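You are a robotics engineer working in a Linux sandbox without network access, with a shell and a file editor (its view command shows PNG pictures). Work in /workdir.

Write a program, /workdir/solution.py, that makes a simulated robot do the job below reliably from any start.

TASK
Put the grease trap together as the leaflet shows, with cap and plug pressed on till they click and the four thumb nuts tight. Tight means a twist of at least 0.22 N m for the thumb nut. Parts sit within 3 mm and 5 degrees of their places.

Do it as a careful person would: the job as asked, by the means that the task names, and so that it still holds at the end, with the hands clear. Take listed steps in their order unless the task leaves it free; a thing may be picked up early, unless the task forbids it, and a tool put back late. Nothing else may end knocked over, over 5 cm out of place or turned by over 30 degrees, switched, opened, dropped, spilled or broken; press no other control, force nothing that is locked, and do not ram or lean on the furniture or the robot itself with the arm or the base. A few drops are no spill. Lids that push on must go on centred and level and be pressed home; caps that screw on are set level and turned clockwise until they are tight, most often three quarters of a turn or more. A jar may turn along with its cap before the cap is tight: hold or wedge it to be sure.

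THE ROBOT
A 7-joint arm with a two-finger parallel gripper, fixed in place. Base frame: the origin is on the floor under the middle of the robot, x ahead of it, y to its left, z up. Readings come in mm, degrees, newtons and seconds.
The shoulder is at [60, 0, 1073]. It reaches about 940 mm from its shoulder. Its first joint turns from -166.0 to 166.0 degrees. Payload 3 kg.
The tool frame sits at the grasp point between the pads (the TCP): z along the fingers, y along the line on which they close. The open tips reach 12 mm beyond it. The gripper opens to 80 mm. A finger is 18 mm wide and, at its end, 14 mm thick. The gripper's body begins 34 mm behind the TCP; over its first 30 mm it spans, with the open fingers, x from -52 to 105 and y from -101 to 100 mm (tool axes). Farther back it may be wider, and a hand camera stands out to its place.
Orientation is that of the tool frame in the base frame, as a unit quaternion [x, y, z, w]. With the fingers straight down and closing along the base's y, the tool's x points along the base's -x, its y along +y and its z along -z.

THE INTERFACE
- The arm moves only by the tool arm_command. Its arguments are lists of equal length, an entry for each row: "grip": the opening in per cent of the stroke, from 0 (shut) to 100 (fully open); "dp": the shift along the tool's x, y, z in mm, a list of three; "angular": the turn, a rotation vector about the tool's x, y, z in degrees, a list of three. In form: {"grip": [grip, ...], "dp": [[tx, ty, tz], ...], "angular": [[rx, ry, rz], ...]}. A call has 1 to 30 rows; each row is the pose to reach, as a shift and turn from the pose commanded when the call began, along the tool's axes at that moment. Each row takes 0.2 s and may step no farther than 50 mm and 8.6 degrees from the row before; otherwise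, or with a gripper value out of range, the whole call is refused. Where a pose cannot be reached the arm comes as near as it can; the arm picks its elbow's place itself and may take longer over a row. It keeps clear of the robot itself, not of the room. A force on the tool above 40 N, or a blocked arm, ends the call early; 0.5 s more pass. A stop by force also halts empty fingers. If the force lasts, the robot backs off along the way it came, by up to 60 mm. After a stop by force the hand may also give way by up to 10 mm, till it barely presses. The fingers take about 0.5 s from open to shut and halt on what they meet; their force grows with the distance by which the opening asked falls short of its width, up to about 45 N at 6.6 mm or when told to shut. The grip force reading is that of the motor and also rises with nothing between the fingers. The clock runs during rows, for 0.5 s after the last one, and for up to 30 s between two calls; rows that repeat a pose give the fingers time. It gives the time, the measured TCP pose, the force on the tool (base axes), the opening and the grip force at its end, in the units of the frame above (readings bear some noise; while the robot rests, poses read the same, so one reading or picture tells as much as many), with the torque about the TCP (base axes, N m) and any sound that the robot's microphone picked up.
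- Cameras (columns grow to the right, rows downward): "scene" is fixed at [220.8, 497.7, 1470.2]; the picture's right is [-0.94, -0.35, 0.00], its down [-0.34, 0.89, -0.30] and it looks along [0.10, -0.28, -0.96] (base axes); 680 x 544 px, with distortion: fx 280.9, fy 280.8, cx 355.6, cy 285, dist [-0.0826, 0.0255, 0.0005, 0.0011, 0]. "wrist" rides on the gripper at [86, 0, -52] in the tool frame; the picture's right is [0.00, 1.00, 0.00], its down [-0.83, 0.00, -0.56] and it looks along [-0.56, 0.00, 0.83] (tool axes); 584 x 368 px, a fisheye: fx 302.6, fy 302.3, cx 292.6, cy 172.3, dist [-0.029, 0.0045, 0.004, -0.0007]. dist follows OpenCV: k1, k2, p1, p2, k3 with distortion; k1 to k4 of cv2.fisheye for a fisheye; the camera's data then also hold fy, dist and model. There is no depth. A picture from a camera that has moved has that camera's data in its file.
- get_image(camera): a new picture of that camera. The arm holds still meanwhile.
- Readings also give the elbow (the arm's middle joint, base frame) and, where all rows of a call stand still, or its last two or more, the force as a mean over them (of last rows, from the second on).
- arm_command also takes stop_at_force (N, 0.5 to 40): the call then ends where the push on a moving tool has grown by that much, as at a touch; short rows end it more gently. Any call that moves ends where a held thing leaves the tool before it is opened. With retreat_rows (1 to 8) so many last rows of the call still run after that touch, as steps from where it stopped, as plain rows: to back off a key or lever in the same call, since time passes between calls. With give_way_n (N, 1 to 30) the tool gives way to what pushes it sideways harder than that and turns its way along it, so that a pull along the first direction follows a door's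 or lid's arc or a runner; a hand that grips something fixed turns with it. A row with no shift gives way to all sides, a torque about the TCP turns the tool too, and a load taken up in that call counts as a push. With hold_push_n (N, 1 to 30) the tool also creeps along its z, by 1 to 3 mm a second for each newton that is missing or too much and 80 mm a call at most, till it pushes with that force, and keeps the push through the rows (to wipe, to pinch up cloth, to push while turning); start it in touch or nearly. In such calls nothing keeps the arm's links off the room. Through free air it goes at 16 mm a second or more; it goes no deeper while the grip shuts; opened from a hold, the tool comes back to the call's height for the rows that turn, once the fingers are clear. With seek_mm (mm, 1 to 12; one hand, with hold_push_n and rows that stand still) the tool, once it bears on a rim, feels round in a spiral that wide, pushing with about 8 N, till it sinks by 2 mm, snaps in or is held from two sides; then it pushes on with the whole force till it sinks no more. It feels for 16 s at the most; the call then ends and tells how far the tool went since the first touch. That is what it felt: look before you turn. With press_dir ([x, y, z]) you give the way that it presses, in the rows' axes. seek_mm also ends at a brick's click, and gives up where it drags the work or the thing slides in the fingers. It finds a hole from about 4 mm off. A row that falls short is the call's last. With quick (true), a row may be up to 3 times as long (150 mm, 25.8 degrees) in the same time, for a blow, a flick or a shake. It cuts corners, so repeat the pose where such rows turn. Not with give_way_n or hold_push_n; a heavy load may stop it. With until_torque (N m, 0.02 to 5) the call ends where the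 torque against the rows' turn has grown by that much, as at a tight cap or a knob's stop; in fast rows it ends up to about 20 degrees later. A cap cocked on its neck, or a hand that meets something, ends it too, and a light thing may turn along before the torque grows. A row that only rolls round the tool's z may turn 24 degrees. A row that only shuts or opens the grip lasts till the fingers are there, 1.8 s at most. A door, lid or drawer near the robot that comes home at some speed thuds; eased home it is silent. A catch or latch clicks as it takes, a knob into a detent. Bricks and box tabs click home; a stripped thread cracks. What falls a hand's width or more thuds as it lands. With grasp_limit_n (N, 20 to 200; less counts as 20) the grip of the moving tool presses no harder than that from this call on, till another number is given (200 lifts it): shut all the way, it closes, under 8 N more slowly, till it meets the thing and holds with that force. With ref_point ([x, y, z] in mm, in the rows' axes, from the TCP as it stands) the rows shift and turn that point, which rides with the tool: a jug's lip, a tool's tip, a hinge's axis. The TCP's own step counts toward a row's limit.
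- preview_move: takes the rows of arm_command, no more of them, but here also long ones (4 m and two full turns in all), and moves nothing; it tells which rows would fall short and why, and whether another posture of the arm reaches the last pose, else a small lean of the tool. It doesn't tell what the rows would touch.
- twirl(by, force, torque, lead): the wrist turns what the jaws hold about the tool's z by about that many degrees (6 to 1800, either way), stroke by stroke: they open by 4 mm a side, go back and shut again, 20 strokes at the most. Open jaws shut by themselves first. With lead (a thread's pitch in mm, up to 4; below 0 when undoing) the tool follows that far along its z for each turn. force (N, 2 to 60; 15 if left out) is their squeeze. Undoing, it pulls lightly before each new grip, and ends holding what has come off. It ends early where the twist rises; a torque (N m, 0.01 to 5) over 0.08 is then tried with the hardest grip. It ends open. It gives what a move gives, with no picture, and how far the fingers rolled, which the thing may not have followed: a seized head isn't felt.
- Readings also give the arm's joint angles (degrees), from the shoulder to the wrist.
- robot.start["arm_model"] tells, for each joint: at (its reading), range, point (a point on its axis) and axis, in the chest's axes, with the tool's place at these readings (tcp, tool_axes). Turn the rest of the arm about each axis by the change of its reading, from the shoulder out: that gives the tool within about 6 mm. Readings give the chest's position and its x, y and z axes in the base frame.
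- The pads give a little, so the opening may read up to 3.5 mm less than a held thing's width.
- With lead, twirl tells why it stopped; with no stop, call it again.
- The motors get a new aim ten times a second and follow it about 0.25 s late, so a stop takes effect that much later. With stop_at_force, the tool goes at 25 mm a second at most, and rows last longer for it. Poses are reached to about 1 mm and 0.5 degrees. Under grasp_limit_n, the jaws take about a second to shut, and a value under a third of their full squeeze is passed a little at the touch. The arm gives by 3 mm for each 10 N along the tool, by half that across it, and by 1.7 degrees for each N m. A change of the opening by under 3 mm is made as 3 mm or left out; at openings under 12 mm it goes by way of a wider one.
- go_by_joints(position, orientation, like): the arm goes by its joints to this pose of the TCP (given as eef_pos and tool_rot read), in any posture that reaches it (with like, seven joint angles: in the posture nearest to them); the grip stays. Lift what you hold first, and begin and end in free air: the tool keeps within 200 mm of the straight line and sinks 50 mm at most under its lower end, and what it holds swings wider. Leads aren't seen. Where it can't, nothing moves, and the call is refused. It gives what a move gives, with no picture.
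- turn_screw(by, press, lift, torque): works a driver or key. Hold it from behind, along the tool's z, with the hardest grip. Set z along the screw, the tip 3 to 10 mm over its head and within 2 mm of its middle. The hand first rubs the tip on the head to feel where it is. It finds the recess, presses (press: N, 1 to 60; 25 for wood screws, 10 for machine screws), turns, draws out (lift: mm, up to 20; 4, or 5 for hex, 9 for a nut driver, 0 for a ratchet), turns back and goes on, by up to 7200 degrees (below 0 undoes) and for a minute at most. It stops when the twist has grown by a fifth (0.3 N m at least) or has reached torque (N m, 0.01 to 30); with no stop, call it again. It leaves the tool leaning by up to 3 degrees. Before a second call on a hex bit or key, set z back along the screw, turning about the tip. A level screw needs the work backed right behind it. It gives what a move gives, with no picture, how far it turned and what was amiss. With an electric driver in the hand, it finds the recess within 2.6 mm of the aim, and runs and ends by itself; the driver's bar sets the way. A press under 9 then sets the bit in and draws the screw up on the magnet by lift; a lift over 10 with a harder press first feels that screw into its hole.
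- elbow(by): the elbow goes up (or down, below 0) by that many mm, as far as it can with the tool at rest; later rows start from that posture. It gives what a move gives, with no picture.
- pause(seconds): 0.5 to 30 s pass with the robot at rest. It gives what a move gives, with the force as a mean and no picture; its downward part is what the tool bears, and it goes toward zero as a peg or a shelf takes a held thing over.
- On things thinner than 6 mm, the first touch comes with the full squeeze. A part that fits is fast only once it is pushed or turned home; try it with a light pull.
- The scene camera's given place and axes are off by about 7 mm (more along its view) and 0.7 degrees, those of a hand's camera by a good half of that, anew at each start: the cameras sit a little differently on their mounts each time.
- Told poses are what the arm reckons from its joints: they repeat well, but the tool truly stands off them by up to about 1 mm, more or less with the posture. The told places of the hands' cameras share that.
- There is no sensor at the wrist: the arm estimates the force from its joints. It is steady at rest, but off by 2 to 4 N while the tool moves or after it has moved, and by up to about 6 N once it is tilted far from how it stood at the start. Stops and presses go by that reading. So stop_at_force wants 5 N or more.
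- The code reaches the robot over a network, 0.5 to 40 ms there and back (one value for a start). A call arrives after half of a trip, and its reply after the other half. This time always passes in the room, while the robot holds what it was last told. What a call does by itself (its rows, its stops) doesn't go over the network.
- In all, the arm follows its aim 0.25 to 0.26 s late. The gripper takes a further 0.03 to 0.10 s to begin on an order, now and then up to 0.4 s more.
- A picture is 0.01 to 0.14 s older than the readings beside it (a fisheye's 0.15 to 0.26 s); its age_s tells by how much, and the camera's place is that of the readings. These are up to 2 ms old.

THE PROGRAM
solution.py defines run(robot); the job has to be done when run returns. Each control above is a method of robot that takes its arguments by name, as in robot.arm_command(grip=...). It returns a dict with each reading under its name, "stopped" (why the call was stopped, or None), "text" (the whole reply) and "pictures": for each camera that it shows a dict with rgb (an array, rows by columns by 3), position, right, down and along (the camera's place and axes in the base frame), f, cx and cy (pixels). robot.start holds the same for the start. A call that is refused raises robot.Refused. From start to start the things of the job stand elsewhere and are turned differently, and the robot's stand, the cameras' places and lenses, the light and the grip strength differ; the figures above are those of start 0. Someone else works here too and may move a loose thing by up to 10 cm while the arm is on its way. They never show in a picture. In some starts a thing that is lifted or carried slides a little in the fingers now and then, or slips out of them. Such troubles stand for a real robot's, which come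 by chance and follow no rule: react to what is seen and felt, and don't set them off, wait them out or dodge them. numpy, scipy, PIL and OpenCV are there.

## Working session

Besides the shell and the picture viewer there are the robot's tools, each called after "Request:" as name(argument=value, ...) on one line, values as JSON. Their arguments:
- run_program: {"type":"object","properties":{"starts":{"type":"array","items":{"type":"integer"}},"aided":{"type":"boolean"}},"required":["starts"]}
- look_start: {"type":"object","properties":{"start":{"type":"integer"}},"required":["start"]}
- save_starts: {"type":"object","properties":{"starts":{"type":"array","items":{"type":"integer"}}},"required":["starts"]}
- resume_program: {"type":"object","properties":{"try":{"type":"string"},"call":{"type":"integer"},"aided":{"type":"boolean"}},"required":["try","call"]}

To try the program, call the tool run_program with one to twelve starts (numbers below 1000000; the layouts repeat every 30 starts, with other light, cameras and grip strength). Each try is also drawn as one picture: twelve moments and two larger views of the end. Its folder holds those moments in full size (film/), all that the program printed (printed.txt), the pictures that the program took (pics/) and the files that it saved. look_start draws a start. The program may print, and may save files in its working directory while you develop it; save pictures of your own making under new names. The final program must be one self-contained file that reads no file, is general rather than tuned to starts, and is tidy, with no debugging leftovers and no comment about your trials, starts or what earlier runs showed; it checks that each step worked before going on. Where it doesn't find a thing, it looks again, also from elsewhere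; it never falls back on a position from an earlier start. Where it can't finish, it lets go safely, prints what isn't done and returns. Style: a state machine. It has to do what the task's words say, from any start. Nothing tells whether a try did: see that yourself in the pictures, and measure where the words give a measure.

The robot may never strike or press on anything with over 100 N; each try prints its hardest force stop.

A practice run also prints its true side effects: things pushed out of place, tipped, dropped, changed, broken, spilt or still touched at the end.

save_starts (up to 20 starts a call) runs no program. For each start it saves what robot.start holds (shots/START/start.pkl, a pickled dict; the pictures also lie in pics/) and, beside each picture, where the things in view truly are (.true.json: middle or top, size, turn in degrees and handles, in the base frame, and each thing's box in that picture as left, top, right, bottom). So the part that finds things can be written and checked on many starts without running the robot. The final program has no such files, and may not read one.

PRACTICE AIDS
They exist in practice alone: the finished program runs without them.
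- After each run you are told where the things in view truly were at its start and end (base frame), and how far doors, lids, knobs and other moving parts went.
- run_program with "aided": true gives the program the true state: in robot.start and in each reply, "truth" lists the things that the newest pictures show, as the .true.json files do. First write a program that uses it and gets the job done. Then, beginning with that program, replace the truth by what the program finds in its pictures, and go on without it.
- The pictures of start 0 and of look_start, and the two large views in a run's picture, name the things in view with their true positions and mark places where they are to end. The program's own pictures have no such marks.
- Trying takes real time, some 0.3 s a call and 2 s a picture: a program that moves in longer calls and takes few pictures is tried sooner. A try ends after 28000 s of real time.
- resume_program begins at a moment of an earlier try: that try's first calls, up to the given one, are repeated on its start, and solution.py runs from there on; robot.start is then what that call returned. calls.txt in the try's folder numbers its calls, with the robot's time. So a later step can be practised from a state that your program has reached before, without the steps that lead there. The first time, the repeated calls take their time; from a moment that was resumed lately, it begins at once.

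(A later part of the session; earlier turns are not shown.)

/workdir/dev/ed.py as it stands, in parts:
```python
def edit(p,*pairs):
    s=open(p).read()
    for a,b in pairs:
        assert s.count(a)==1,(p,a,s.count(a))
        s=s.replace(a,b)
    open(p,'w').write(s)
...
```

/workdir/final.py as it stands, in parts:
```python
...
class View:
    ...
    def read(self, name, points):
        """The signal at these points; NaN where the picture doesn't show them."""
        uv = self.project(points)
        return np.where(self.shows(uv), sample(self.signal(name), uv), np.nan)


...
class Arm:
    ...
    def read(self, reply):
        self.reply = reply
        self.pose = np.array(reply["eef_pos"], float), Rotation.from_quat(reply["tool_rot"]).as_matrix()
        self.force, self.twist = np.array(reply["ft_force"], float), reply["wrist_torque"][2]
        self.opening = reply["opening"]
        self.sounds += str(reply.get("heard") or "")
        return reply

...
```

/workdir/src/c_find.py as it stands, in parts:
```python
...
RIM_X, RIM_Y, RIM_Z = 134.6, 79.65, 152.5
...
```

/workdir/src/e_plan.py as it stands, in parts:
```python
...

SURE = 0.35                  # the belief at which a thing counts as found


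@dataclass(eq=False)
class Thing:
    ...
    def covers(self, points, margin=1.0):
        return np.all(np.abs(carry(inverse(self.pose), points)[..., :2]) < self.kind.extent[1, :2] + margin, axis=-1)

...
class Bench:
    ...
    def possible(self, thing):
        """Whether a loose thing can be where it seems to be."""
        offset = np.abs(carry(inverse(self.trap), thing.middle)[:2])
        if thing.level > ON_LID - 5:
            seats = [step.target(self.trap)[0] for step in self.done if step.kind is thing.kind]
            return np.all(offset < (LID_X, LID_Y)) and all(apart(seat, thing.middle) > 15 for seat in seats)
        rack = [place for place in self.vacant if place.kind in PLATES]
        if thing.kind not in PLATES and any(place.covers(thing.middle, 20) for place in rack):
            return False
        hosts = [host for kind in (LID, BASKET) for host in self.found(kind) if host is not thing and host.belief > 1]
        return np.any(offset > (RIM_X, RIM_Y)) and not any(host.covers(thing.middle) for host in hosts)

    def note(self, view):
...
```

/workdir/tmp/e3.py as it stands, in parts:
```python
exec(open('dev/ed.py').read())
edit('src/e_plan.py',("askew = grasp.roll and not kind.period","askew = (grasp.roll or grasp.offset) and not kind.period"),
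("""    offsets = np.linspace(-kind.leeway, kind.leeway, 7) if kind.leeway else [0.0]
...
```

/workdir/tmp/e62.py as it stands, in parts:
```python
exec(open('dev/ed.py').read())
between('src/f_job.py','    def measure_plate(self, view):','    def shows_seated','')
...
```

View /workdir/runs/060_start243/film.png

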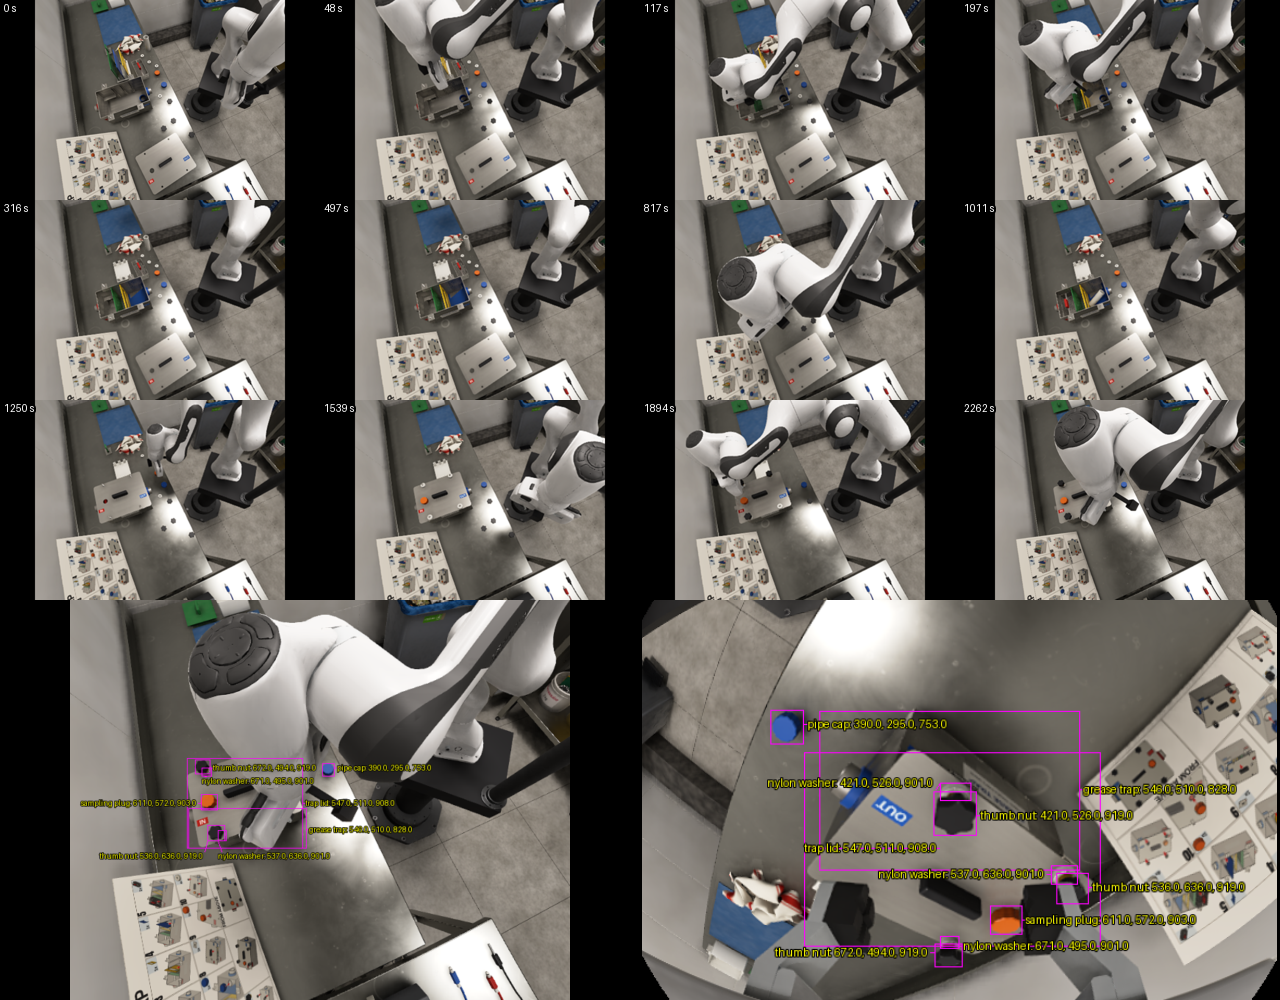

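```bash
cd /workdir && grep -B9 -m1 "Not finished" runs/060_start245/log.txt | cut -c1-230; for s in 242 244; do echo == $s; grep -B5 -A0 "\] set_down" runs/060_start$s/log.txt | grep -vE "look v" | cut -c1-170; done; echo == 245; grep -B5 "\] set_down" runs/060_start245/log.txt | grep -v "look v" | cut -c1-170;  echo == 237; grep -B4 "\] back_off" runs/060_start237/log.txt | cut -c1-200; echo == 241;  grep -B5 "\] back_off" runs/060_start241/log.txt | cut -c1-200
```

```text
      truth scum plate [571.0, 647.0, 785.0] tilt 129 local [-63.7 154.7  45. ]
      noted scum(-233,805)0.03 thum(63,883)0.17 scum(-236,807)0.08 scum(-233,791)0.32
      noted scum(-391,893)0.63 scum(-373,869)0.16 scum(-347,861)0.49 scum(-359,859)0.08 scum(-233,791)0.11 scum(-200,784)0.36 scum(-274,845)0.33
      fit_part confirm [-374.7  865.4  748. ] tilt 0 [-1.6  3.5  0.   0.   0.  -2.2] sup 0.16 shown 0.81
[368s c168 407r] find scum plate 
      >> 375.2 [-315.   675.3 1040.2] [-0.2  0.6  1.2] open 16.1 ["stopped in row 24: the arm was blocked (arm near the robot's body); the commanded pose is now the measured one"]
      >> 376.0 [-315.6  675.  1040.4] [-0.6 -0.3  0. ] open 16.1 ["stopped in row 2: the arm was blocked (arm near the robot's body); the commanded pose is now the measured one"]
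      >> 376.7 [-315.6  675.1 1040.3] [-0.6 -0.5  0.1] open 16.1 ["stopped in row 1: the arm was blocked (arm near the robot's body); the commanded pose is now the measured one"]
      >> 378.6 [-315.1  675.3 1045.6] [-1.  -0.1 -0.1] open 28.1 ["stopped in row 3: the arm was blocked (arm near the robot's body); the commanded pose is now the measured one"]
Not finished: the arm's way is blocked. Still to do: fit the scum plate, fit the basket, fit the dip pipe, fit the cap, fit the lid, fit the plug, fit the washer, fit the washer, fit the washer, fit the washer, fit the thumb nut, 
== 242
[1021s c528 1610r] take thumb nut 
[1032s c532 1620r] bring thumb nut held [-0.3  0.  22.3] open 34.0 F [-1.7  1.3 -0.6]
      truth held [-1.  -0.2  8.2] 0 thumb nut
      fit measure_held [-3.9 -0.2  0.   0.   0.   0. ] sup 1.00 shown 1.00
[1040s c535 1630r] set_down thumb nut held [-0.3  0.  22.3] open 34.0 F [-1.3  0.6  1.4]
--
      view sup 0.75
[1232s c619 2014r] take thumb nut 
[1243s c623 2024r] bring thumb nut held [ 4.6  0.  22.3] open 34.2 F [-1.4  1.3 -0.7]
      fit measure_held [-2.  0.  0.  0.  0.  0.] sup 1.00 shown 1.00
[1246s c625 2030r] set_down thumb nut held [ 4.6  0.  22.3] open 34.0 F [-1.2  1.7  1.5]
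--
      view sup 0.72
[1477s c745 2588r] take thumb nut 
[1488s c749 2598r] bring thumb nut held [-0.4  0.  23. ] open 34.2 F [-1.9  0.3 -0.8]
      fit measure_held [-2.6 -0.1  0.   0.   0.   0. ] sup 0.94 shown 1.00
[1496s c752 2607r] set_down thumb nut held [-0.4  0.  23. ] open 33.8 F [-1.1  0.4  1. ]
== 244
[1233s c623 2217r] approach thumb nut at [207.9 848.9 740. ] tilt 0 pitch -44 roll -12 off 7 slant 1 swerve 0 aside True spin 115 room -2
      fit_part approach [207.8 847.7 740. ] tilt 0 [-0.1 -1.1  0.   0.   0.  -0.6] sup 0.85 shown 1.00
      view sup 0.85
[1250s c626 2228r] take thumb nut 
[1261s c630 2238r] set_down thumb nut held [-12.1   0.   22.9] open 34.8 F [ 0.9 -1.4 -1.7]
== 245
[760s c349 797r] take washer 
[770s c353 808r] bring washer held [ 0.1  0.  13.9] open 24.2 F [-0.9 -0.7  0.2]
      truth held [ 0.5 -0.5  3. ] 0 nylon washer
      fit measure_held [-2.  -0.2  0.   0.   0.   0. ] sup 0.71 shown 0.63
[774s c355 814r] set_down washer held [ 0.1  0.  13.9] open 23.7 F [-0.1  0.8  2.3]
== 237
[231s c108 310r] approach basket at [511.8 324.4 740. ] tilt 0 pitch -4 roll 0 off 0 slant 0 swerve 0 aside False spin -69 room 12
    look v030_approach [511.7 324.4 867.2] spin -68 err [-0.1  0.   0.2] q3 -0.5
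      fit_part approach [512.7 322.5 740. ] tilt 0 [ 1.8 -1.1  0.   0.   0.  -0.2] sup 0.02 shown 0.93
      view sup 0.02
[249s c114 322r] back_off basket 
== 241
[808s c341 977r] approach plug at [329.8 339.4 740. ] tilt 0 pitch 0 roll 0 off 0 slant 0 swerve 0 aside False spin 10 room 12
    look v083_approach [329.4 339.3 815.8] spin 10 err [-0.4 -0.1 -0.2] q3 13.5
      fit_part approach [331.8 337.4 740. ] tilt 0 [ 0.9 -2.7  0.   0.   0.  -0.4] sup 1.00 shown 1.00
      view sup 1.00
[820s c344 985r] take plug 
[826s c348 989r] back_off plug 
```

```bash
cd /workdir && cat > tmp/e63.py <<'EOF'
exec(open('dev/ed.py').read())
edit('src/e_plan.py',
('''        return np.any(offset > (RIM_X, RIM_Y)) and not any(host.covers(thing.middle) for host in hosts)
''','''        on_bench = np.any(offset > (RIM_X, RIM_Y)) and np.hypot(*offset) < WORK_AREA
        return on_bench and not any(host.covers(thing.middle) for host in hosts)
'''),
('''counts as found
''','''counts as found
WORK_AREA = 750.0            # what is farther from the trap doesn't belong to the job
'''))
EOF
python3 tmp/e63.py; sh dev/mk.sh; python3 dev/lint.py; mkdir -p tmp/src_061 && cp src/* tmp/src_061/
```

```text
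undefined set()
unused set()
lines 2143 long 0
```

Request:
run_program(starts=[247,248,249,250,251,252,253,254,255,256,257,258], aided=true)

```text
start 247: the program ran to its end; ended at 1552 s after 749 calls; force stops 0; side effects: none; picture: runs/061_start247/film.png
truly, at the start (base frame, mm): grease trap middle [371.0, 558.0, 828.0], turned -46.0 degrees; screen plate middle [721.0, 473.0, 817.0], turned -44.0 degrees; weir plate middle [669.0, 418.0, 817.0], turned -44.0 degrees; scum plate middle [695.0, 446.0, 817.0], turned -44.0 degrees; strainer basket middle [544.0, 347.0, 779.0], turned 25.0 degrees; dip pipe middle [453.0, 168.0, 799.0], turned -27.0 degrees; trap lid middle [104.0, 756.0, 756.0], turned -124.0 degrees; nylon washer middle [217.0, 503.0, 744.0], turned 34.0 degrees; nylon washer middle [562.0, 143.0, 744.0], turned -34.0 degrees; nylon washer middle [418.0, 312.0, 744.0], turned 86.0 degrees; nylon washer middle [182.0, 433.0, 744.0], turned 7.0 degrees; pipe cap middle [676.0, 257.0, 753.0], turned 119.0 degrees; sampling plug middle [282.0, 432.0, 752.0], turned -41.0 degrees; thumb nut middle [323.0, 365.0, 753.0], turned 50.0 degrees; thumb nut middle [116.0, 521.0, 753.0], turned 160.0 degrees; thumb nut middle [462.0, 263.0, 753.0], turned -98.0 degrees
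truly, at the end (base frame, mm): grease trap middle [371.0, 557.0, 828.0], turned -46.0 degrees; trap lid middle [371.0, 557.0, 908.0], turned -46.0 degrees; nylon washer middle [245.0, 547.0, 901.0], turned 87.0 degrees; nylon washer middle [497.0, 568.0, 901.0], turned 87.0 degrees; nylon washer middle [356.0, 431.0, 901.0], turned -1.0 degrees; sampling plug middle [309.0, 620.0, 903.0], turned 0.0 degrees; thumb nut middle [245.0, 547.0, 919.0], turned -133.0 degrees; thumb nut middle [497.0, 568.0, 919.0], turned 68.0 degrees; thumb nut middle [356.0, 432.0, 919.0], turned 1.0 degrees
SUMMARY 2477 r 1552.3 s search:screen left 0

start 248: the program ran to its end; ended at 1522 s after 738 calls; force stops 0; side effects: none; picture: runs/061_start248/film.png
truly, at the start (base frame, mm): grease trap middle [358.0, 563.0, 828.0], turned -46.0 degrees; screen plate middle [681.0, 439.0, 817.0], turned -18.0 degrees; weir plate middle [657.0, 366.0, 817.0], turned -18.0 degrees; scum plate middle [669.0, 403.0, 817.0], turned -18.0 degrees; strainer basket middle [513.0, 346.0, 779.0], turned 44.0 degrees; dip pipe middle [439.0, 161.0, 799.0], turned -25.0 degrees; trap lid middle [93.0, 768.0, 756.0], turned -124.0 degrees; nylon washer middle [176.0, 530.0, 744.0], turned -93.0 degrees; nylon washer middle [313.0, 297.0, 744.0], turned -159.0 degrees; nylon washer middle [502.0, 208.0, 744.0], turned 113.0 degrees; nylon washer middle [567.0, 236.0, 744.0], turned -74.0 degrees; pipe cap middle [546.0, 158.0, 753.0], turned -31.0 degrees; sampling plug middle [460.0, 290.0, 752.0], turned -142.0 degrees; thumb nut middle [108.0, 511.0, 753.0], turned -113.0 degrees; thumb nut middle [-20.0, 597.0, 753.0], turned -54.0 degrees; thumb nut middle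 [186.0, 444.0, 753.0], turned 151.0 degrees
truly, at the end (base frame, mm): grease trap middle [358.0, 564.0, 828.0], turned -46.0 degrees; trap lid middle [358.0, 565.0, 908.0], turned -46.0 degrees; nylon washer middle [232.0, 554.0, 901.0], turned -52.0 degrees; nylon washer middle [342.0, 439.0, 901.0], turned -142.0 degrees; nylon washer middle [484.0, 575.0, 901.0], turned -37.0 degrees; sampling plug middle [298.0, 629.0, 903.0], turned -109.0 degrees; thumb nut middle [373.0, 690.0, 919.0], turned 29.0 degrees; thumb nut middle [484.0, 575.0, 919.0], turned 48.0 degrees; thumb nut middle [343.0, 439.0, 919.0], turned -78.0 degrees; thumb nut middle [232.0, 554.0, 919.0], turned 59.0 degrees
SUMMARY 2486 r 1521.7 s  left 0

start 249: the program ran to its end; ended at 1615 s after 775 calls; force stops 0; side effects: none; picture: runs/061_start249/film.png
truly, at the start (base frame, mm): grease trap middle [462.0, 303.0, 828.0], turned -47.0 degrees; screen plate middle [837.0, 129.0, 817.0], turned -52.0 degrees; weir plate middle [777.0, 82.0, 817.0], turned -52.0 degrees; scum plate middle [807.0, 105.0, 817.0], turned -52.0 degrees; strainer basket middle [659.0, 36.0, 779.0], turned 69.0 degrees; dip pipe middle [484.0, 2.0, 799.0], turned 18.0 degrees; trap lid middle [175.0, 520.0, 756.0], turned 18.0 degrees; nylon washer middle [528.0, 77.0, 744.0], turned -59.0 degrees; nylon washer middle [402.0, 29.0, 744.0], turned 163.0 degrees; nylon washer middle [760.0, 320.0, 744.0], turned -89.0 degrees; nylon washer middle [554.0, -79.0, 744.0], turned 20.0 degrees; pipe cap middle [609.0, -113.0, 753.0], turned 102.0 degrees; sampling plug middle [708.0, -98.0, 752.0], turned 131.0 degrees; thumb nut middle [269.0, 260.0, 753.0], turned -157.0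 degrees; thumb nut middle [312.0, 209.0, 753.0], turned 147.0 degrees; thumb nut middle [394.0, 125.0, 753.0], turned 9.0 degrees
truly, at the end (base frame, mm): grease trap middle [463.0, 302.0, 828.0], turned -47.0 degrees; trap lid middle [463.0, 301.0, 908.0], turned -47.0 degrees; nylon washer middle [447.0, 176.0, 901.0], turned -147.0 degrees; nylon washer middle [481.0, 426.0, 901.0], turned -146.0 degrees; nylon washer middle [338.0, 293.0, 901.0], turned -61.0 degrees; nylon washer middle [590.0, 310.0, 901.0], turned 71.0 degrees; sampling plug middle [403.0, 365.0, 903.0], turned -153.0 degrees; thumb nut middle [480.0, 427.0, 919.0], turned 41.0 degrees; thumb nut middle [446.0, 176.0, 919.0], turned -70.0 degrees; thumb nut middle [590.0, 310.0, 919.0], turned 176.0 degrees; thumb nut middle [337.0, 293.0, 919.0], turned -129.0 degrees
SUMMARY 2632 r 1615.2 s  left 0

start 250: the program ran to its end; ended at 1843 s after 870 calls; force stops 0; side effects: none; picture: runs/061_start250/film.png
truly, at the start (base frame, mm): grease trap middle [549.0, 516.0, 828.0], turned -45.0 degrees; screen plate middle [858.0, 389.0, 817.0], turned -17.0 degrees; weir plate middle [836.0, 316.0, 817.0], turned -17.0 degrees; scum plate middle [847.0, 353.0, 817.0], turned -17.0 degrees; strainer basket middle [700.0, 281.0, 779.0], turned 39.0 degrees; dip pipe middle [638.0, 172.0, 799.0], turned 167.0 degrees; trap lid middle [229.0, 731.0, 756.0], turned -119.0 degrees; nylon washer middle [618.0, 258.0, 744.0], turned -144.0 degrees; nylon washer middle [630.0, 96.0, 744.0], turned 132.0 degrees; nylon washer middle [404.0, 334.0, 744.0], turned -81.0 degrees; nylon washer middle [454.0, 399.0, 744.0], turned 179.0 degrees; pipe cap middle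 [534.0, 214.0, 753.0], turned -82.0 degrees; sampling plug middle [770.0, 170.0, 752.0], turned 163.0 degrees; thumb nut middle [347.0, 476.0, 753.0], turned 61.0 degrees; thumb nut middle [273.0, 512.0, 753.0], turned -174.0 degrees; thumb nut middle [404.0, 431.0, 753.0], turned -12.0 degrees
truly, at the end (base frame, mm): grease trap middle [549.0, 518.0, 828.0], turned -46.0 degrees; trap lid middle [549.0, 519.0, 908.0], turned -46.0 degrees; nylon washer middle [675.0, 528.0, 901.0], turned -109.0 degrees; nylon washer middle [535.0, 393.0, 901.0], turned -180.0 degrees; nylon washer middle [565.0, 644.0, 901.0], turned -72.0 degrees; nylon washer middle [424.0, 508.0, 901.0], turned -128.0 degrees; sampling plug middle [488.0, 582.0, 903.0], turned -141.0 degrees; thumb nut middle [423.0, 507.0, 919.0], turned -130.0 degrees; thumb nut middle [564.0, 644.0, 919.0], turned -165.0 degrees; thumb nut middle [675.0, 528.0, 919.0], turned 53.0 degrees; thumb nut middle [534.0, 392.0, 919.0], turned -144.0 degrees
SUMMARY 3102 r 1843.1 s lost:dip lost:thumb lost:thumb search:thumb set_down:thumb set_down:thumb left 0

start 251: the program ran to its end; ended at 1787 s after 835 calls; force stops 0; side effects: none; picture: runs/061_start251/film.png
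truly, at the start (base frame, mm): grease trap middle [368.0, 559.0, 828.0], turned -45.0 degrees; screen plate middle [703.0, 485.0, 817.0], turned -54.0 degrees; weir plate middle [641.0, 440.0, 817.0], turned -54.0 degrees; scum plate middle [672.0, 462.0, 817.0], turned -54.0 degrees; strainer basket middle [541.0, 357.0, 779.0], turned 67.0 degrees; dip pipe middle [514.0, 164.0, 799.0], turned 40.0 degrees; trap lid middle [44.0, 778.0, 756.0], turned 84.0 degrees; nylon washer middle [62.0, 511.0, 744.0], turned 131.0 degrees; nylon washer middle [251.0, 369.0, 744.0], turned -129.0 degrees; nylon washer middle [288.0, 410.0, 744.0], turned 143.0 degrees; nylon washer middle [675.0, 298.0, 744.0], turned 141.0 degrees; pipe cap middle [388.0, 253.0, 753.0], turned 145.0 degrees; sampling plug middle [478.0, 258.0, 752.0], turned 117.0 degrees; thumb nut middle [103.0, 548.0, 753.0], turned 135.0 degrees; thumb nut middle [145.0, 508.0, 753.0], turned -167.0 degrees; thumb nut middle [218.0, 471.0, 753.0], turned 144.0 degrees
truly, at the end (base frame, mm): grease trap middle [366.0, 559.0, 828.0], turned -45.0 degrees; trap lid middle [365.0, 560.0, 908.0], turned -45.0 degrees; nylon washer middle [491.0, 571.0, 901.0], turned -132.0 degrees; nylon washer middle [240.0, 547.0, 901.0], turned 162.0 degrees; nylon washer middle [352.0, 434.0, 901.0], turned 177.0 degrees; sampling plug middle [303.0, 622.0, 903.0], turned 125.0 degrees; thumb nut middle [352.0, 433.0, 919.0], turned -78.0 degrees; thumb nut middle [379.0, 685.0, 919.0], turned 56.0 degrees; thumb nut middle [492.0, 571.0, 919.0], turned -44.0 degrees; thumb nut middle [240.0, 547.0, 919.0], turned 56.0 degrees
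SUMMARY 2880 r 1787.1 s lost:basket set_down:plug lost:plug search:plug set_down:plug set_down:plug left 0

start 252: the program ran to its end; ended at 1637 s after 761 calls; force stops 0; side effects: none; picture: runs/061_start252/film.png
truly, at the start (base frame, mm): grease trap middle [517.0, 453.0, 828.0], turned -50.0 degrees; screen plate middle [874.0, 334.0, 817.0], turned -40.0 degrees; weir plate middle [825.0, 276.0, 817.0], turned -40.0 degrees; scum plate middle [849.0, 305.0, 817.0], turned -40.0 degrees; strainer basket middle [754.0, 221.0, 779.0], turned 39.0 degrees; dip pipe middle [682.0, 41.0, 799.0], turned -114.0 degrees; trap lid middle [257.0, 669.0, 756.0], turned -138.0 degrees; nylon washer middle [367.0, 285.0, 744.0], turned 173.0 degrees; nylon washer middle [590.0, 170.0, 744.0], turned 123.0 degrees; nylon washer middle [458.0, 234.0, 744.0], turned 42.0 degrees; nylon washer middle [748.0, 97.0, 744.0], turned 5.0 degrees; pipe cap middle [603.0, 72.0, 753.0], turned -59.0 degrees; sampling plug middle [652.0, 145.0, 752.0], turned 167.0 degrees; thumb nut middle [253.0, 443.0, 753.0], turned 148.0 degrees; thumb nut middle [303.0, 402.0, 753.0], turned 131.0 degrees; thumb nut middle [343.0, 353.0, 753.0], turned 128.0 degrees
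truly, at the end (base frame, mm): grease trap middle [516.0, 454.0, 828.0], turned -49.0 degrees; trap lid middle [515.0, 454.0, 908.0], turned -49.0 degrees; nylon washer middle [494.0, 330.0, 901.0], turned 151.0 degrees; nylon washer middle [390.0, 451.0, 901.0], turned 70.0 degrees; nylon washer middle [642.0, 457.0, 901.0], turned 49.0 degrees; sampling plug middle [458.0, 520.0, 903.0], turned -124.0 degrees; thumb nut middle [538.0, 579.0, 919.0], turned -7.0 degrees; thumb nut middle [494.0, 330.0, 919.0], turned 111.0 degrees; thumb nut middle [642.0, 457.0, 919.0], turned -90.0 degrees; thumb nut middle [389.0, 451.0, 919.0], turned -63.0 degrees
SUMMARY 2663 r 1637.1 s search:screen set_down:cap back_off:plug left 0

start 253: the program ran to its end; ended at 1577 s after 792 calls; force stops 1, the hardest at 40 N; side effects: none; picture: runs/061_start253/film.png
truly, at the start (base frame, mm): grease trap middle [559.0, 326.0, 828.0], turned -89.0 degrees; screen plate middle [611.0, 17.0, 817.0], turned -88.0 degrees; weir plate middle [535.0, 15.0, 817.0], turned -88.0 degrees; scum plate middle [573.0, 16.0, 817.0], turned -88.0 degrees; strainer basket middle [442.0, 55.0, 779.0], turned -1.0 degrees; dip pipe middle [426.0, -92.0, 799.0], turned -94.0 degrees; trap lid middle [459.0, 713.0, 756.0], turned -13.0 degrees; nylon washer middle [345.0, 189.0, 744.0], turned 127.0 degrees; nylon washer middle [392.0, 273.0, 744.0], turned 71.0 degrees; nylon washer middle [329.0, 271.0, 744.0], turned 70.0 degrees; nylon washer middle [308.0, 441.0, 744.0], turned -15.0 degrees; pipe cap middle [358.0, -3.0, 753.0], turned 161.0 degrees; sampling plug middle [782.0, 114.0, 752.0], turned -132.0 degrees; thumb nut middle [357.0, 515.0, 753.0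], turned 77.0 degrees; thumb nut middle [406.0, 342.0, 753.0], turned 100.0 degrees; thumb nut middle [368.0, 418.0, 753.0], turned 7.0 degrees
truly, at the end (base frame, mm): grease trap middle [555.0, 324.0, 828.0], turned -89.0 degrees; trap lid middle [555.0, 325.0, 908.0], turned -89.0 degrees; nylon washer middle [459.0, 242.0, 901.0], turned 142.0 degrees; nylon washer middle [456.0, 401.0, 901.0], turned 135.0 degrees; nylon washer middle [655.0, 246.0, 901.0], turned 71.0 degrees; nylon washer middle [653.0, 406.0, 901.0], turned -64.0 degrees; sampling plug middle [553.0, 413.0, 903.0], turned -100.0 degrees; thumb nut middle [652.0, 406.0, 919.0], turned -176.0 degrees; thumb nut middle [456.0, 402.0, 919.0], turned -58.0 degrees; thumb nut middle [459.0, 242.0, 919.0], turned -178.0 degrees; thumb nut middle [655.0, 246.0, 919.0], turned 117.0 degrees
SUMMARY 2754 r 1576.9 s search:lid left 0

start 254: the program ran to its end; ended at 1630 s after 788 calls; force stops 0; side effects: none; picture: runs/061_start254/film.png
truly, at the start (base frame, mm): grease trap middle [400.0, 585.0, 828.0], turned -43.0 degrees; screen plate middle [678.0, 441.0, 817.0], turned -61.0 degrees; weir plate middle [612.0, 404.0, 817.0], turned -61.0 degrees; scum plate middle [645.0, 422.0, 817.0], turned -61.0 degrees; strainer basket middle [558.0, 326.0, 779.0], turned 45.0 degrees; dip pipe middle [695.0, 269.0, 799.0], turned -35.0 degrees; trap lid middle [132.0, 778.0, 756.0], turned -42.0 degrees; nylon washer middle [305.0, 395.0, 744.0], turned 117.0 degrees; nylon washer middle [384.0, 277.0, 744.0], turned 59.0 degrees; nylon washer middle [478.0, 280.0, 744.0], turned 46.0 degrees; nylon washer middle [489.0, 200.0, 744.0], turned -142.0 degrees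; pipe cap middle [594.0, 119.0, 753.0], turned 44.0 degrees; sampling plug middle [426.0, 311.0, 752.0], turned -38.0 degrees; thumb nut middle [118.0, 570.0, 753.0], turned -40.0 degrees; thumb nut middle [263.0, 488.0, 753.0], turned 145.0 degrees; thumb nut middle [360.0, 354.0, 753.0], turned 73.0 degrees
truly, at the end (base frame, mm): grease trap middle [398.0, 586.0, 828.0], turned -43.0 degrees; trap lid middle [397.0, 586.0, 908.0], turned -43.0 degrees; nylon washer middle [408.0, 712.0, 901.0], turned 110.0 degrees; nylon washer middle [273.0, 570.0, 901.0], turned 87.0 degrees; nylon washer middle [389.0, 460.0, 901.0], turned 76.0 degrees; nylon washer middle [523.0, 603.0, 901.0], turned -110.0 degrees; sampling plug middle [333.0, 647.0, 903.0], turned 13.0 degrees; thumb nut middle [407.0, 712.0, 919.0], turned 51.0 degrees; thumb nut middle [273.0, 569.0, 919.0], turned -35.0 degrees; thumb nut middle [390.0, 460.0, 919.0], turned -134.0 degrees; thumb nut middle [524.0, 602.0, 919.0], turned 142.0 degrees
SUMMARY 2815 r 1630.0 s back_off:basket left 0

start 255: the program ran to its end; ended at 1465 s after 687 calls; force stops 1, the hardest at 107 N; side effects: none; picture: runs/061_start255/film.png
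truly, at the start (base frame, mm): grease trap middle [495.0, 573.0, 828.0], turned -46.0 degrees; screen plate middle [756.0, 460.0, 817.0], turned -13.0 degrees; weir plate middle [739.0, 386.0, 817.0], turned -13.0 degrees; scum plate middle [747.0, 423.0, 817.0], turned -13.0 degrees; strainer basket middle [649.0, 283.0, 779.0], turned 41.0 degrees; dip pipe middle [608.0, 134.0, 799.0], turned -30.0 degrees; trap lid middle [211.0, 753.0, 756.0], turned -134.0 degrees; nylon washer middle [489.0, 374.0, 744.0], turned 127.0 degrees; nylon washer middle [602.0, 222.0, 744.0], turned -53.0 degrees; nylon washer middle [495.0, 260.0, 744.0], turned -85.0 degrees; nylon washer middle [408.0, 308.0, 744.0], turned 136.0 degrees; pipe cap middle [700.0, 171.0, 753.0], turned 48.0 degrees; sampling plug middle [529.0, 199.0, 752.0], turned -73.0 degrees; thumb nut middle [287.0, 498.0, 753.0], turned 151.0 degrees; thumb nut middle [261.0, 566.0, 753.0], turned -137.0 degrees; thumb nut middle [345.0, 440.0, 753.0], turned -27.0 degrees
truly, at the end (base frame, mm): grease trap middle [495.0, 573.0, 828.0], turned -46.0 degrees; trap lid middle [495.0, 573.0, 909.0], turned -46.0 degrees; nylon washer middle [369.0, 562.0, 902.0], turned 143.0 degrees; nylon washer middle [480.0, 447.0, 902.0], turned -37.0 degrees; sampling plug middle [434.0, 636.0, 903.0], turned -27.0 degrees; thumb nut middle [649.0, 284.0, 753.0], turned 110.0 degrees; thumb nut middle [211.0, 755.0, 753.0], turned -119.0 degrees; thumb nut middle [609.0, 135.0, 753.0], turned -107.0 degrees; thumb nut middle [402.0, 408.0, 753.0], turned 17.0 degrees; grease trap leaflet middle [490.0, 941.0, 873.0], turned -42.0 degrees
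SUMMARY 1505 r 1465.5 s step_back:thumb retake:washer search:washer search:washer back_off:washer search:washer STUCK:Stuck('30 attempts to find it have failed') step_back:thumb retake:washer STUCK:Stuck('30 attempts to find it have failed') step_back:thumb retake:washer STUCK:Stuck('30 attempts to find it have failed') left 5

start 256: the program ran to its end; ended at 1562 s after 754 calls; force stops 0; side effects: none; picture: runs/061_start256/film.png
truly, at the start (base frame, mm): grease trap middle [530.0, 460.0, 828.0], turned -45.0 degrees; screen plate middle [819.0, 332.0, 817.0], turned -59.0 degrees; weir plate middle [754.0, 293.0, 817.0], turned -59.0 degrees; scum plate middle [787.0, 313.0, 817.0], turned -59.0 degrees; strainer basket middle [744.0, 123.0, 779.0], turned -151.0 degrees; dip pipe middle [448.0, 222.0, 799.0], turned -147.0 degrees; trap lid middle [206.0, 688.0, 756.0], turned -138.0 degrees; nylon washer middle [430.0, 345.0, 744.0], turned 25.0 degrees; nylon washer middle [607.0, 211.0, 744.0], turned 132.0 degrees; nylon washer middle [501.0, 285.0, 744.0], turned -138.0 degrees; nylon washer middle [558.0, 196.0, 744.0], turned 153.0 degrees; pipe cap middle [649.0, 264.0, 753.0], turned 166.0 degrees; sampling plug middle [572.0, 115.0, 752.0], turned 152.0 degrees; thumb nut middle [245.0, 449.0, 753.0], turned -23.0 degrees; thumb nut middle [321.0, 459.0, 753.0], turned 38.0 degrees; thumb nut middle [339.0, 357.0, 753.0], turned -97.0 degrees
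truly, at the end (base frame, mm): grease trap middle [531.0, 459.0, 828.0], turned -44.0 degrees; trap lid middle [531.0, 459.0, 908.0], turned -44.0 degrees; nylon washer middle [542.0, 586.0, 901.0], turned 54.0 degrees; nylon washer middle [406.0, 445.0, 901.0], turned 143.0 degrees; nylon washer middle [520.0, 333.0, 901.0], turned -124.0 degrees; nylon washer middle [657.0, 473.0, 901.0], turned 165.0 degrees; sampling plug middle [468.0, 520.0, 903.0], turned -148.0 degrees; thumb nut middle [656.0, 473.0, 919.0], turned -38.0 degrees; thumb nut middle [519.0, 333.0, 919.0], turned -162.0 degrees; thumb nut middle [405.0, 445.0, 919.0], turned 36.0 degrees; thumb nut middle [542.0, 585.0, 919.0], turned -8.0 degrees
SUMMARY 2498 r 1562.3 s back_off:screen left 0

start 257: the program ran to its end; ended at 1514 s after 742 calls; force stops 0; side effects: none; picture: runs/061_start257/film.png
truly, at the start (base frame, mm): grease trap middle [437.0, 478.0, 828.0], turned -46.0 degrees; screen plate middle [772.0, 338.0, 817.0], turned -68.0 degrees; weir plate middle [702.0, 309.0, 817.0], turned -68.0 degrees; scum plate middle [737.0, 323.0, 817.0], turned -68.0 degrees; strainer basket middle [645.0, 173.0, 779.0], turned 33.0 degrees; dip pipe middle [408.0, 260.0, 799.0], turned 160.0 degrees; trap lid middle [75.0, 720.0, 756.0], turned 49.0 degrees; nylon washer middle [359.0, 341.0, 744.0], turned -119.0 degrees; nylon washer middle [564.0, 89.0, 744.0], turned 122.0 degrees; nylon washer middle [337.0, 247.0, 744.0], turned -124.0 degrees; nylon washer middle [588.0, 295.0, 744.0], turned 67.0 degrees; pipe cap middle [507.0, 147.0, 753.0], turned 107.0 degrees; sampling plug middle [460.0, 227.0, 752.0], turned 129.0 degrees; thumb nut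 middle [173.0, 462.0, 753.0], turned 107.0 degrees; thumb nut middle [223.0, 422.0, 753.0], turned 40.0 degrees; thumb nut middle [295.0, 395.0, 753.0], turned -23.0 degrees
truly, at the end (base frame, mm): grease trap middle [439.0, 478.0, 828.0], turned -46.0 degrees; trap lid middle [439.0, 477.0, 908.0], turned -46.0 degrees; nylon washer middle [313.0, 466.0, 901.0], turned -93.0 degrees; nylon washer middle [425.0, 352.0, 901.0], turned 160.0 degrees; nylon washer middle [565.0, 489.0, 901.0], turned -1.0 degrees; sampling plug middle [377.0, 540.0, 903.0], turned 170.0 degrees; thumb nut middle [453.0, 603.0, 919.0], turned -169.0 degrees; thumb nut middle [425.0, 352.0, 919.0], turned 176.0 degrees; thumb nut middle [313.0, 466.0, 919.0], turned 148.0 degrees; thumb nut middle [565.0, 489.0, 919.0], turned -78.0 degrees
SUMMARY 2303 r 1513.7 s  left 0

start 258: the program ran to its end; ended at 1570 s after 746 calls; force stops 0; side effects: none; picture: runs/061_start258/film.png
truly, at the start (base frame, mm): grease trap middle [431.0, 572.0, 828.0], turned -46.0 degrees; screen plate middle [763.0, 496.0, 817.0], turned -34.0 degrees; weir plate middle [720.0, 433.0, 817.0], turned -34.0 degrees; scum plate middle [742.0, 464.0, 817.0], turned -34.0 degrees; strainer basket middle [547.0, 310.0, 779.0], turned 52.0 degrees; dip pipe middle [776.0, 279.0, 799.0], turned 172.0 degrees; trap lid middle [126.0, 787.0, 756.0], turned -73.0 degrees; nylon washer middle [613.0, 449.0, 744.0], turned -65.0 degrees; nylon washer middle [405.0, 251.0, 744.0], turned -83.0 degrees; nylon washer middle [210.0, 476.0, 744.0], turned -56.0 degrees; nylon washer middle [422.0, 372.0, 744.0], turned -59.0 degrees; pipe cap middle [715.0, 220.0, 753.0],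 turned -142.0 degrees; sampling plug middle [505.0, 214.0, 752.0], turned 101.0 degrees; thumb nut middle [287.0, 493.0, 753.0], turned 112.0 degrees; thumb nut middle [219.0, 571.0, 753.0], turned 30.0 degrees; thumb nut middle [246.0, 431.0, 753.0], turned -114.0 degrees
truly, at the end (base frame, mm): grease trap middle [429.0, 572.0, 828.0], turned -46.0 degrees; trap lid middle [428.0, 572.0, 908.0], turned -46.0 degrees; nylon washer middle [303.0, 561.0, 901.0], turned -145.0 degrees; nylon washer middle [415.0, 447.0, 901.0], turned -55.0 degrees; nylon washer middle [443.0, 698.0, 901.0], turned -58.0 degrees; nylon washer middle [555.0, 584.0, 901.0], turned -37.0 degrees; sampling plug middle [367.0, 635.0, 903.0], turned 145.0 degrees; thumb nut middle [555.0, 583.0, 919.0], turned -89.0 degrees; thumb nut middle [303.0, 560.0, 919.0], turned -71.0 degrees; thumb nut middle [443.0, 698.0, 919.0], turned -12.0 degrees; thumb nut middle [415.0, 446.0, 919.0], turned -141.0 degrees
SUMMARY 2552 r 1569.7 s back_off:washer left 0
```

```bash
cd /workdir && grep -n "force on the tool\|above 40\|blocked" runs/061_start255/log.txt | cut -c1-260 | head; echo; grep -n -B7 -A3 "above 40\|over 40\|exceed" runs/061_start253/log.txt | cut -c1-260 | head -30; grep -h ">>" runs/061_start253/log.txt | cut -c1-240 | head
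```

```text
330:      >> 763.5 [368.2 561.6 911.4] [ 0.  -0.6  0.9] open 24.7 ['the tool went since the first touch: [-0.6, -0.4, -18.9]', 'heard: thud, thud', 'stopped in row 5: the force on the tool passed its limit at 107 N (the readings are from after the stop); the c

      >> 438.3 [562.2 226.3 895.1] [-4.2 -2.6 27.8] open 0.0 ['heard: snap']
      >> 577.9 [556.6 412.6 926.8] [-6.7 -3.4 27.7] open 0.0 ['heard: snap']
      >> 953.7 [656.3 407.  928.4] [-3.1 -0.4  0.8] open 34.0 ['stopped in row 10: the torque grew by the amount asked; the commanded pose is now the measured one']
      >> 1012.5 [461.1 244.5 938.3] [-1.5  1.2  1.8] open 33.8 ['the tool went since the first touch: [0.0, 0.0, 0.0]', 'stopped in row 5: it sank and bears again, or is held from two sides; the commanded pose is now the measured one']
      >> 1100.1 [459.7 244.4 927.6] [-1.4  1.7 -0.3] open 34.9 ['stopped in row 6: the torque grew by the amount asked; the commanded pose is now the measured one']
      >> 1241.2 [657.4 245.8 927.2] [-2.8 -1.7 -0.3] open 34.2 ['stopped in row 6: the torque grew by the amount asked; the commanded pose is now the measured one']
      >> 1295.5 [456.6 402.7 938.7] [-0.1  0.2  1. ] open 34.2 ['stopped in row 10: the force on the tool passed its limit at 40 N (the readings are from after the stop); the commanded pose is now the measured one']
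      >> 1301.9 [456.6 402.7 938.7] [-0.3  0.2  0. ] open 34.2 ['the tool went since the first touch: [0.0, 0.0, 0.0]', 'stopped in row 5: it sank and bears again, or is held from two sides; the commanded pose is now the measured one']
      >> 1390.0 [454.1 401.1 928.2] [-2.1 -0.7  0.7] open 35.1 ['stopped in row 8: the torque grew by the amount asked; the commanded pose is now the measured one']
```

```bash
cd /workdir && grep -n -B12 -A26 -m1 "\] step_back" runs/061_start255/log.txt | grep -v "seat_fits" | cut -c1-200
```

```text
359-    look v079_bring [ 481.5  655.9 1009.9] spin 0 err [ 0.   0.  -0.1] q3 -6.4
360-      truth held [ 0.5  0.2 13.2] 16 thumb nut
361-      fit track_trap [0.9 0.2 0.  0.  0.  0.2] sup 0.98 shown 0.42
362-      fit_part shows_seated [509.6 698.9 896.9] tilt 0 [-0.  -0.  -0.1  0.   0.   0. ] sup 0.01 shown 0.17
363-    look v080_bring [ 505.  640. 1010.] spin 92 err [-0.2 -0.   0. ] q3 3.5
364-      truth held [ 1.4  0.3 13.4] 16 thumb nut
365-      fit track_trap [-0.5 -0.6  0.   0.   0.  -0.3] sup 0.84 shown 0.43
366-      fit_part shows_seated [510.1 698.5 893. ] tilt 0 [ 0.6  0.2 -4.   0.   0.   0. ] sup 0.17 shown 1.00
367-    look v081_bring [ 460.6  668.7 1009.9] spin -62 err [-0.2 -0.  -0.1] q3 -14.0
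368-      truth held [ 1.2  0.2 13.4] 16 thumb nut
369-      fit track_trap [0.8 0.2 0.  0.  0.  0.2] sup 0.95 shown 0.64
370-      fit_part shows_seated [510.3 698.4 899.9] tilt 0 [0.3 0.3 2.9 0.  0.  0. ] sup 0.05 shown 0.19
371:[834s c395 931r] step_back thumb nut 
372-[855s c401 949r] retake washer 
373-    look v082_retake [ 451.3  517.1 1059.9] spin 0 err [-0.8  0.1 -0.1] q3 -9.4
374-      fit track_trap [ 0. -0.  0.  0.  0.  0.] sup 0.93 shown 0.89
375-    look v083_retake [ 478.1  649.4 1040. ] spin 0 err [-0.5 -0.1  0. ] q3 -5.5
376-    look v084_retake [ 501.6  634.5 1040.2] spin 92 err [-0.1  0.5  0.2] q3 4.8
385-      noted wash(359,738F)0.18
386-      noted wash(9,935F)0.22
387-[864s c407 959r] find washer 
388-    look v085_find [ 719.   403.8 1040.4] spin 0 err [-0.1  0.5  0.4] q3 -11.8
389-      truth nylon washer [369.0, 562.0, 902.0] tilt 0 local [-79.  -98.5 162. ]
390-      truth nylon washer [480.0, 447.0, 902.0] tilt 0 local [ 80.8 -97.9 162. ]
391-      truth nylon washer [479.0, 727.0, 744.0] tilt 0 local [-122.1   95.1    4. ]
392-      truth nylon washer [929.0, 591.0, 752.0] tilt 90 local [287.4 326.   12. ]
393-    look v086_find [ 748.3  352.2 1040.1] spin 95 err [0.2 0.6 0.1] q3 -2.1
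394-      truth nylon washer [369.0, 562.0, 902.0] tilt 0 local [-79.  -98.5 162. ]
395-      truth nylon washer [480.0, 447.0, 902.0] tilt 0 local [ 80.8 -97.9 162. ]
396-      truth nylon washer [479.0, 727.0, 744.0] tilt 0 local [-122.1   95.1    4. ]
397-      truth nylon washer [929.0, 591.0, 752.0] tilt 90 local [287.4 326.   12. ]
```

```bash
cd /workdir && sed -n 316,358p runs/061_start255/log.txt | cut -c1-330; echo; grep -B9 -A8 "1295.5" runs/061_start253/log.txt | cut -c1-170; echo; grep -h "passed its limit at" runs/0[4-6]*/log.txt | grep -oE "limit at [0-9]+ N" | sort | uniq -c | sort -k4 -n | tr '\n' ';'
```

```text
      noted wash(799,169)0.47
      noted
      fit_part confirm [489.1 373.3 740. ] tilt 0 [-0.5 -0.3  0.   0.   0.   0. ] sup 0.76 shown 1.00
[727s c341 812r] approach washer at [489.1 373.3 740. ] tilt 0 pitch 16 roll 0 off 0 slant 1 swerve 0 aside False spin 10 room 12
    look v072_approach [481.8 364.8 805.4] spin 10 err [-0.1  0.5 -0.3] q3 5.7
      fit_part approach [488.4 372.4 740. ] tilt 0 [-0.7 -0.9  0.   0.   0.   0. ] sup 0.79 shown 1.00
      view sup 0.79
[742s c344 821r] take washer 
[753s c348 831r] bring washer held [ 4.2  0.  14.9] open 24.3 F [-0.5  0.3  0.1]
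    look v073_bring [367.9 562.3 950.5] spin 10 err [-0.4  0.4  0. ] q3 17.4
      truth held [1.6 0.4 4. ] 1 nylon washer
      fit measure_held [2.1 0.1 0.  0.  0.  0. ] sup 0.75 shown 0.62
      fit track_trap [ 0.1  0.1  0.   0.   0.  -0. ] sup 0.67 shown 0.31
[756s c351 836r] insert washer 
      >> 763.5 [368.2 561.6 911.4] [ 0.  -0.6  0.9] open 24.7 ['the tool went since the first touch: [-0.6, -0.4, -18.9]', 'heard: thud, thud', 'stopped in row 5: the force on the tool passed its limit at 107 N (the readings are from after the stop); the commanded pose is now the measured one']
[764s c354 857r] settle washer 
      feel 25.1 F [ 1.2  1.1 -0.1] head 174.9 aim 175.0
      feel 24.7 F [ 0.4  2.4 -1.3] head 165.8 aim 166.0
      feel 24.3 F [ 0.   0.9 -1.3] head 157.0 aim 157.0
      feel 24.7 F [ 0.2  0.5 -0.2] head 148.0 aim 148.0
[776s c368 873r] release washer over -0.5 F [-0.4  0.8  0.3] xy [ 0.1 -0.7]
[779s c371 875r] check washer sounds thud, thud
    look v074_check [ 353.5  535.7 1010.1] spin -0 err [-0.5 -0.1  0.1] q3 14.3
      fit track_trap [ 0.6  0.4  0.   0.   0.  -0.5] sup 0.97 shown 0.92
      fit_part shows_seated [369.2 562.8 896. ] tilt 0 [ 0.3 -0.1 -1.   0.   0.   0. ] sup 0.79 shown 1.00
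[780s c373 877r] go_on thumb nut 
[780s c373 877r] find thumb nut 
    look v075_find [ 238.5  500.6 1039.1] spin -0 err [-0.5  0.2 -0.9] q3 19.6
    look v076_find [ 328.3  542.4 1039.6] spin 97 err [-0.2 -0.4 -0.4] q3 -0.9
      noted
      noted
      fit_part confirm [261.2 565.9 740. ] tilt 0 [ 0.1 -0.1  0.   0.   0.  -1. ] sup 0.98 shown 1.00
[793s c380 892r] approach thumb nut at [261.2 565.9 740. ] tilt 0 pitch 16 roll 0 off 0 slant 1 swerve 0 aside False spin 0 room 12
    look v077_approach [257.4 554.9 812.8] spin 0 err [ 0.  -0.2 -0.2] q3 -0.9
      fit_part approach [260.8 565.1 740. ] tilt 0 [-0.1 -0.9  0.   0.   0.  -0.3] sup 0.82 shown 1.00
      view sup 0.82
[806s c383 900r] take thumb nut 
[818s c387 910r] bring thumb nut held [ 6.5  0.  22.5] open 35.0 F [-0.6 -0.4  0.2]
    look v078_bring [510.5 698.5 958.3] spin 50 err [-0.1 -0.2 -0.1] q3 5.3
      truth held [ 1.5  0.  13.1] 0 thumb nut
      fit measure_held [1.8 0.2 0.  0.  0.  0. ] sup 1.00 shown 1.00
      fit track_trap [-1.5 -0.6  0.   0.   0.  -0.1] sup 0.78 shown 0.32
      fit_part shows_seated [509.8 699.5 898.1] tilt 0 [0.2 0.5 1.1 0.  0.  0. ] sup 0.12 shown 0.88

      view sup 0.67
[1272s c640 2088r] take thumb nut 
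[1283s c644 2098r] bring thumb nut held [ 4.   0.  22.6] open 34.9 F [ 1.2 -1.8 -0.8]
    look v107_bring [453.6 401.8 957.4] spin 185 err [-0.4  0.4 -0.5] q3 6.3
      truth held [ 0.2  0.1 13.5] 0 thumb nut
      fit measure_held [ 0.6 -0.9  0.   0.   0.   0. ] sup 1.00 shown 1.00
      fit track_trap [-1.5  0.9  0.   0.   0.  -0.1] sup 0.90 shown 0.47
      fit_part shows_seated [455.5 400.9 897. ] tilt 0 [ 1.5  1.  -0.   0.   0.   0. ] sup 0.54 shown 0.85
[1293s c648 2108r] insert thumb nut 
      >> 1295.5 [456.6 402.7 938.7] [-0.1  0.2  1. ] open 34.2 ['stopped in row 10: the force on the tool passed its limit at 40 N (the readings are from after the stop);
      >> 1301.9 [456.6 402.7 938.7] [-0.3  0.2  0. ] open 34.2 ['the tool went since the first touch: [0.0, 0.0, 0.0]', 'stopped in row 5: it sank and bears again, or is 
[1303s c652 2163r] screw thumb nut over 9.8 F [-0.5  0.2  0.5] xy [0.6 1.9]
      load -0.39 turned 280 step 8 t 1311.3 F [-5.7 -4.6  7.5] open 34.2 d [-1.3  0.5  2.8] da 0.2
      load 0.13 turned 280 step 22 t 1316.5 F [ 0.3 -0.3 -0.1] open 48.3 d [ 0.3  0.4 -0.1] da -0.1
      load -0.20 turned 560 step 15 t 1322.5 F [-2.3 -1.2  0. ] open 34.9 d [-1.1  0.3  0. ] da -0.2
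      load -0.02 turned 560 step 22 t 1326.9 F [-0.2 -0.3 -0.3] open 47.9 d [ 0.3 -0.2  0.1] da 0.0
      load 0.18 turned 840 step 15 t 1333.1 F [-0.5 -1.8  1.4] open 34.4 d [-0.9  0.2  0. ] da -0.2
      load 0.01 turned 840 step 22 t 1337.5 F [-0.1 -0.4  0.5] open 48.3 d [-0.  -0.4 -0.1] da -0.1

      6 limit at 40 N;      1 limit at 45 N;      1 limit at 46 N;      1 limit at 107 N;
```

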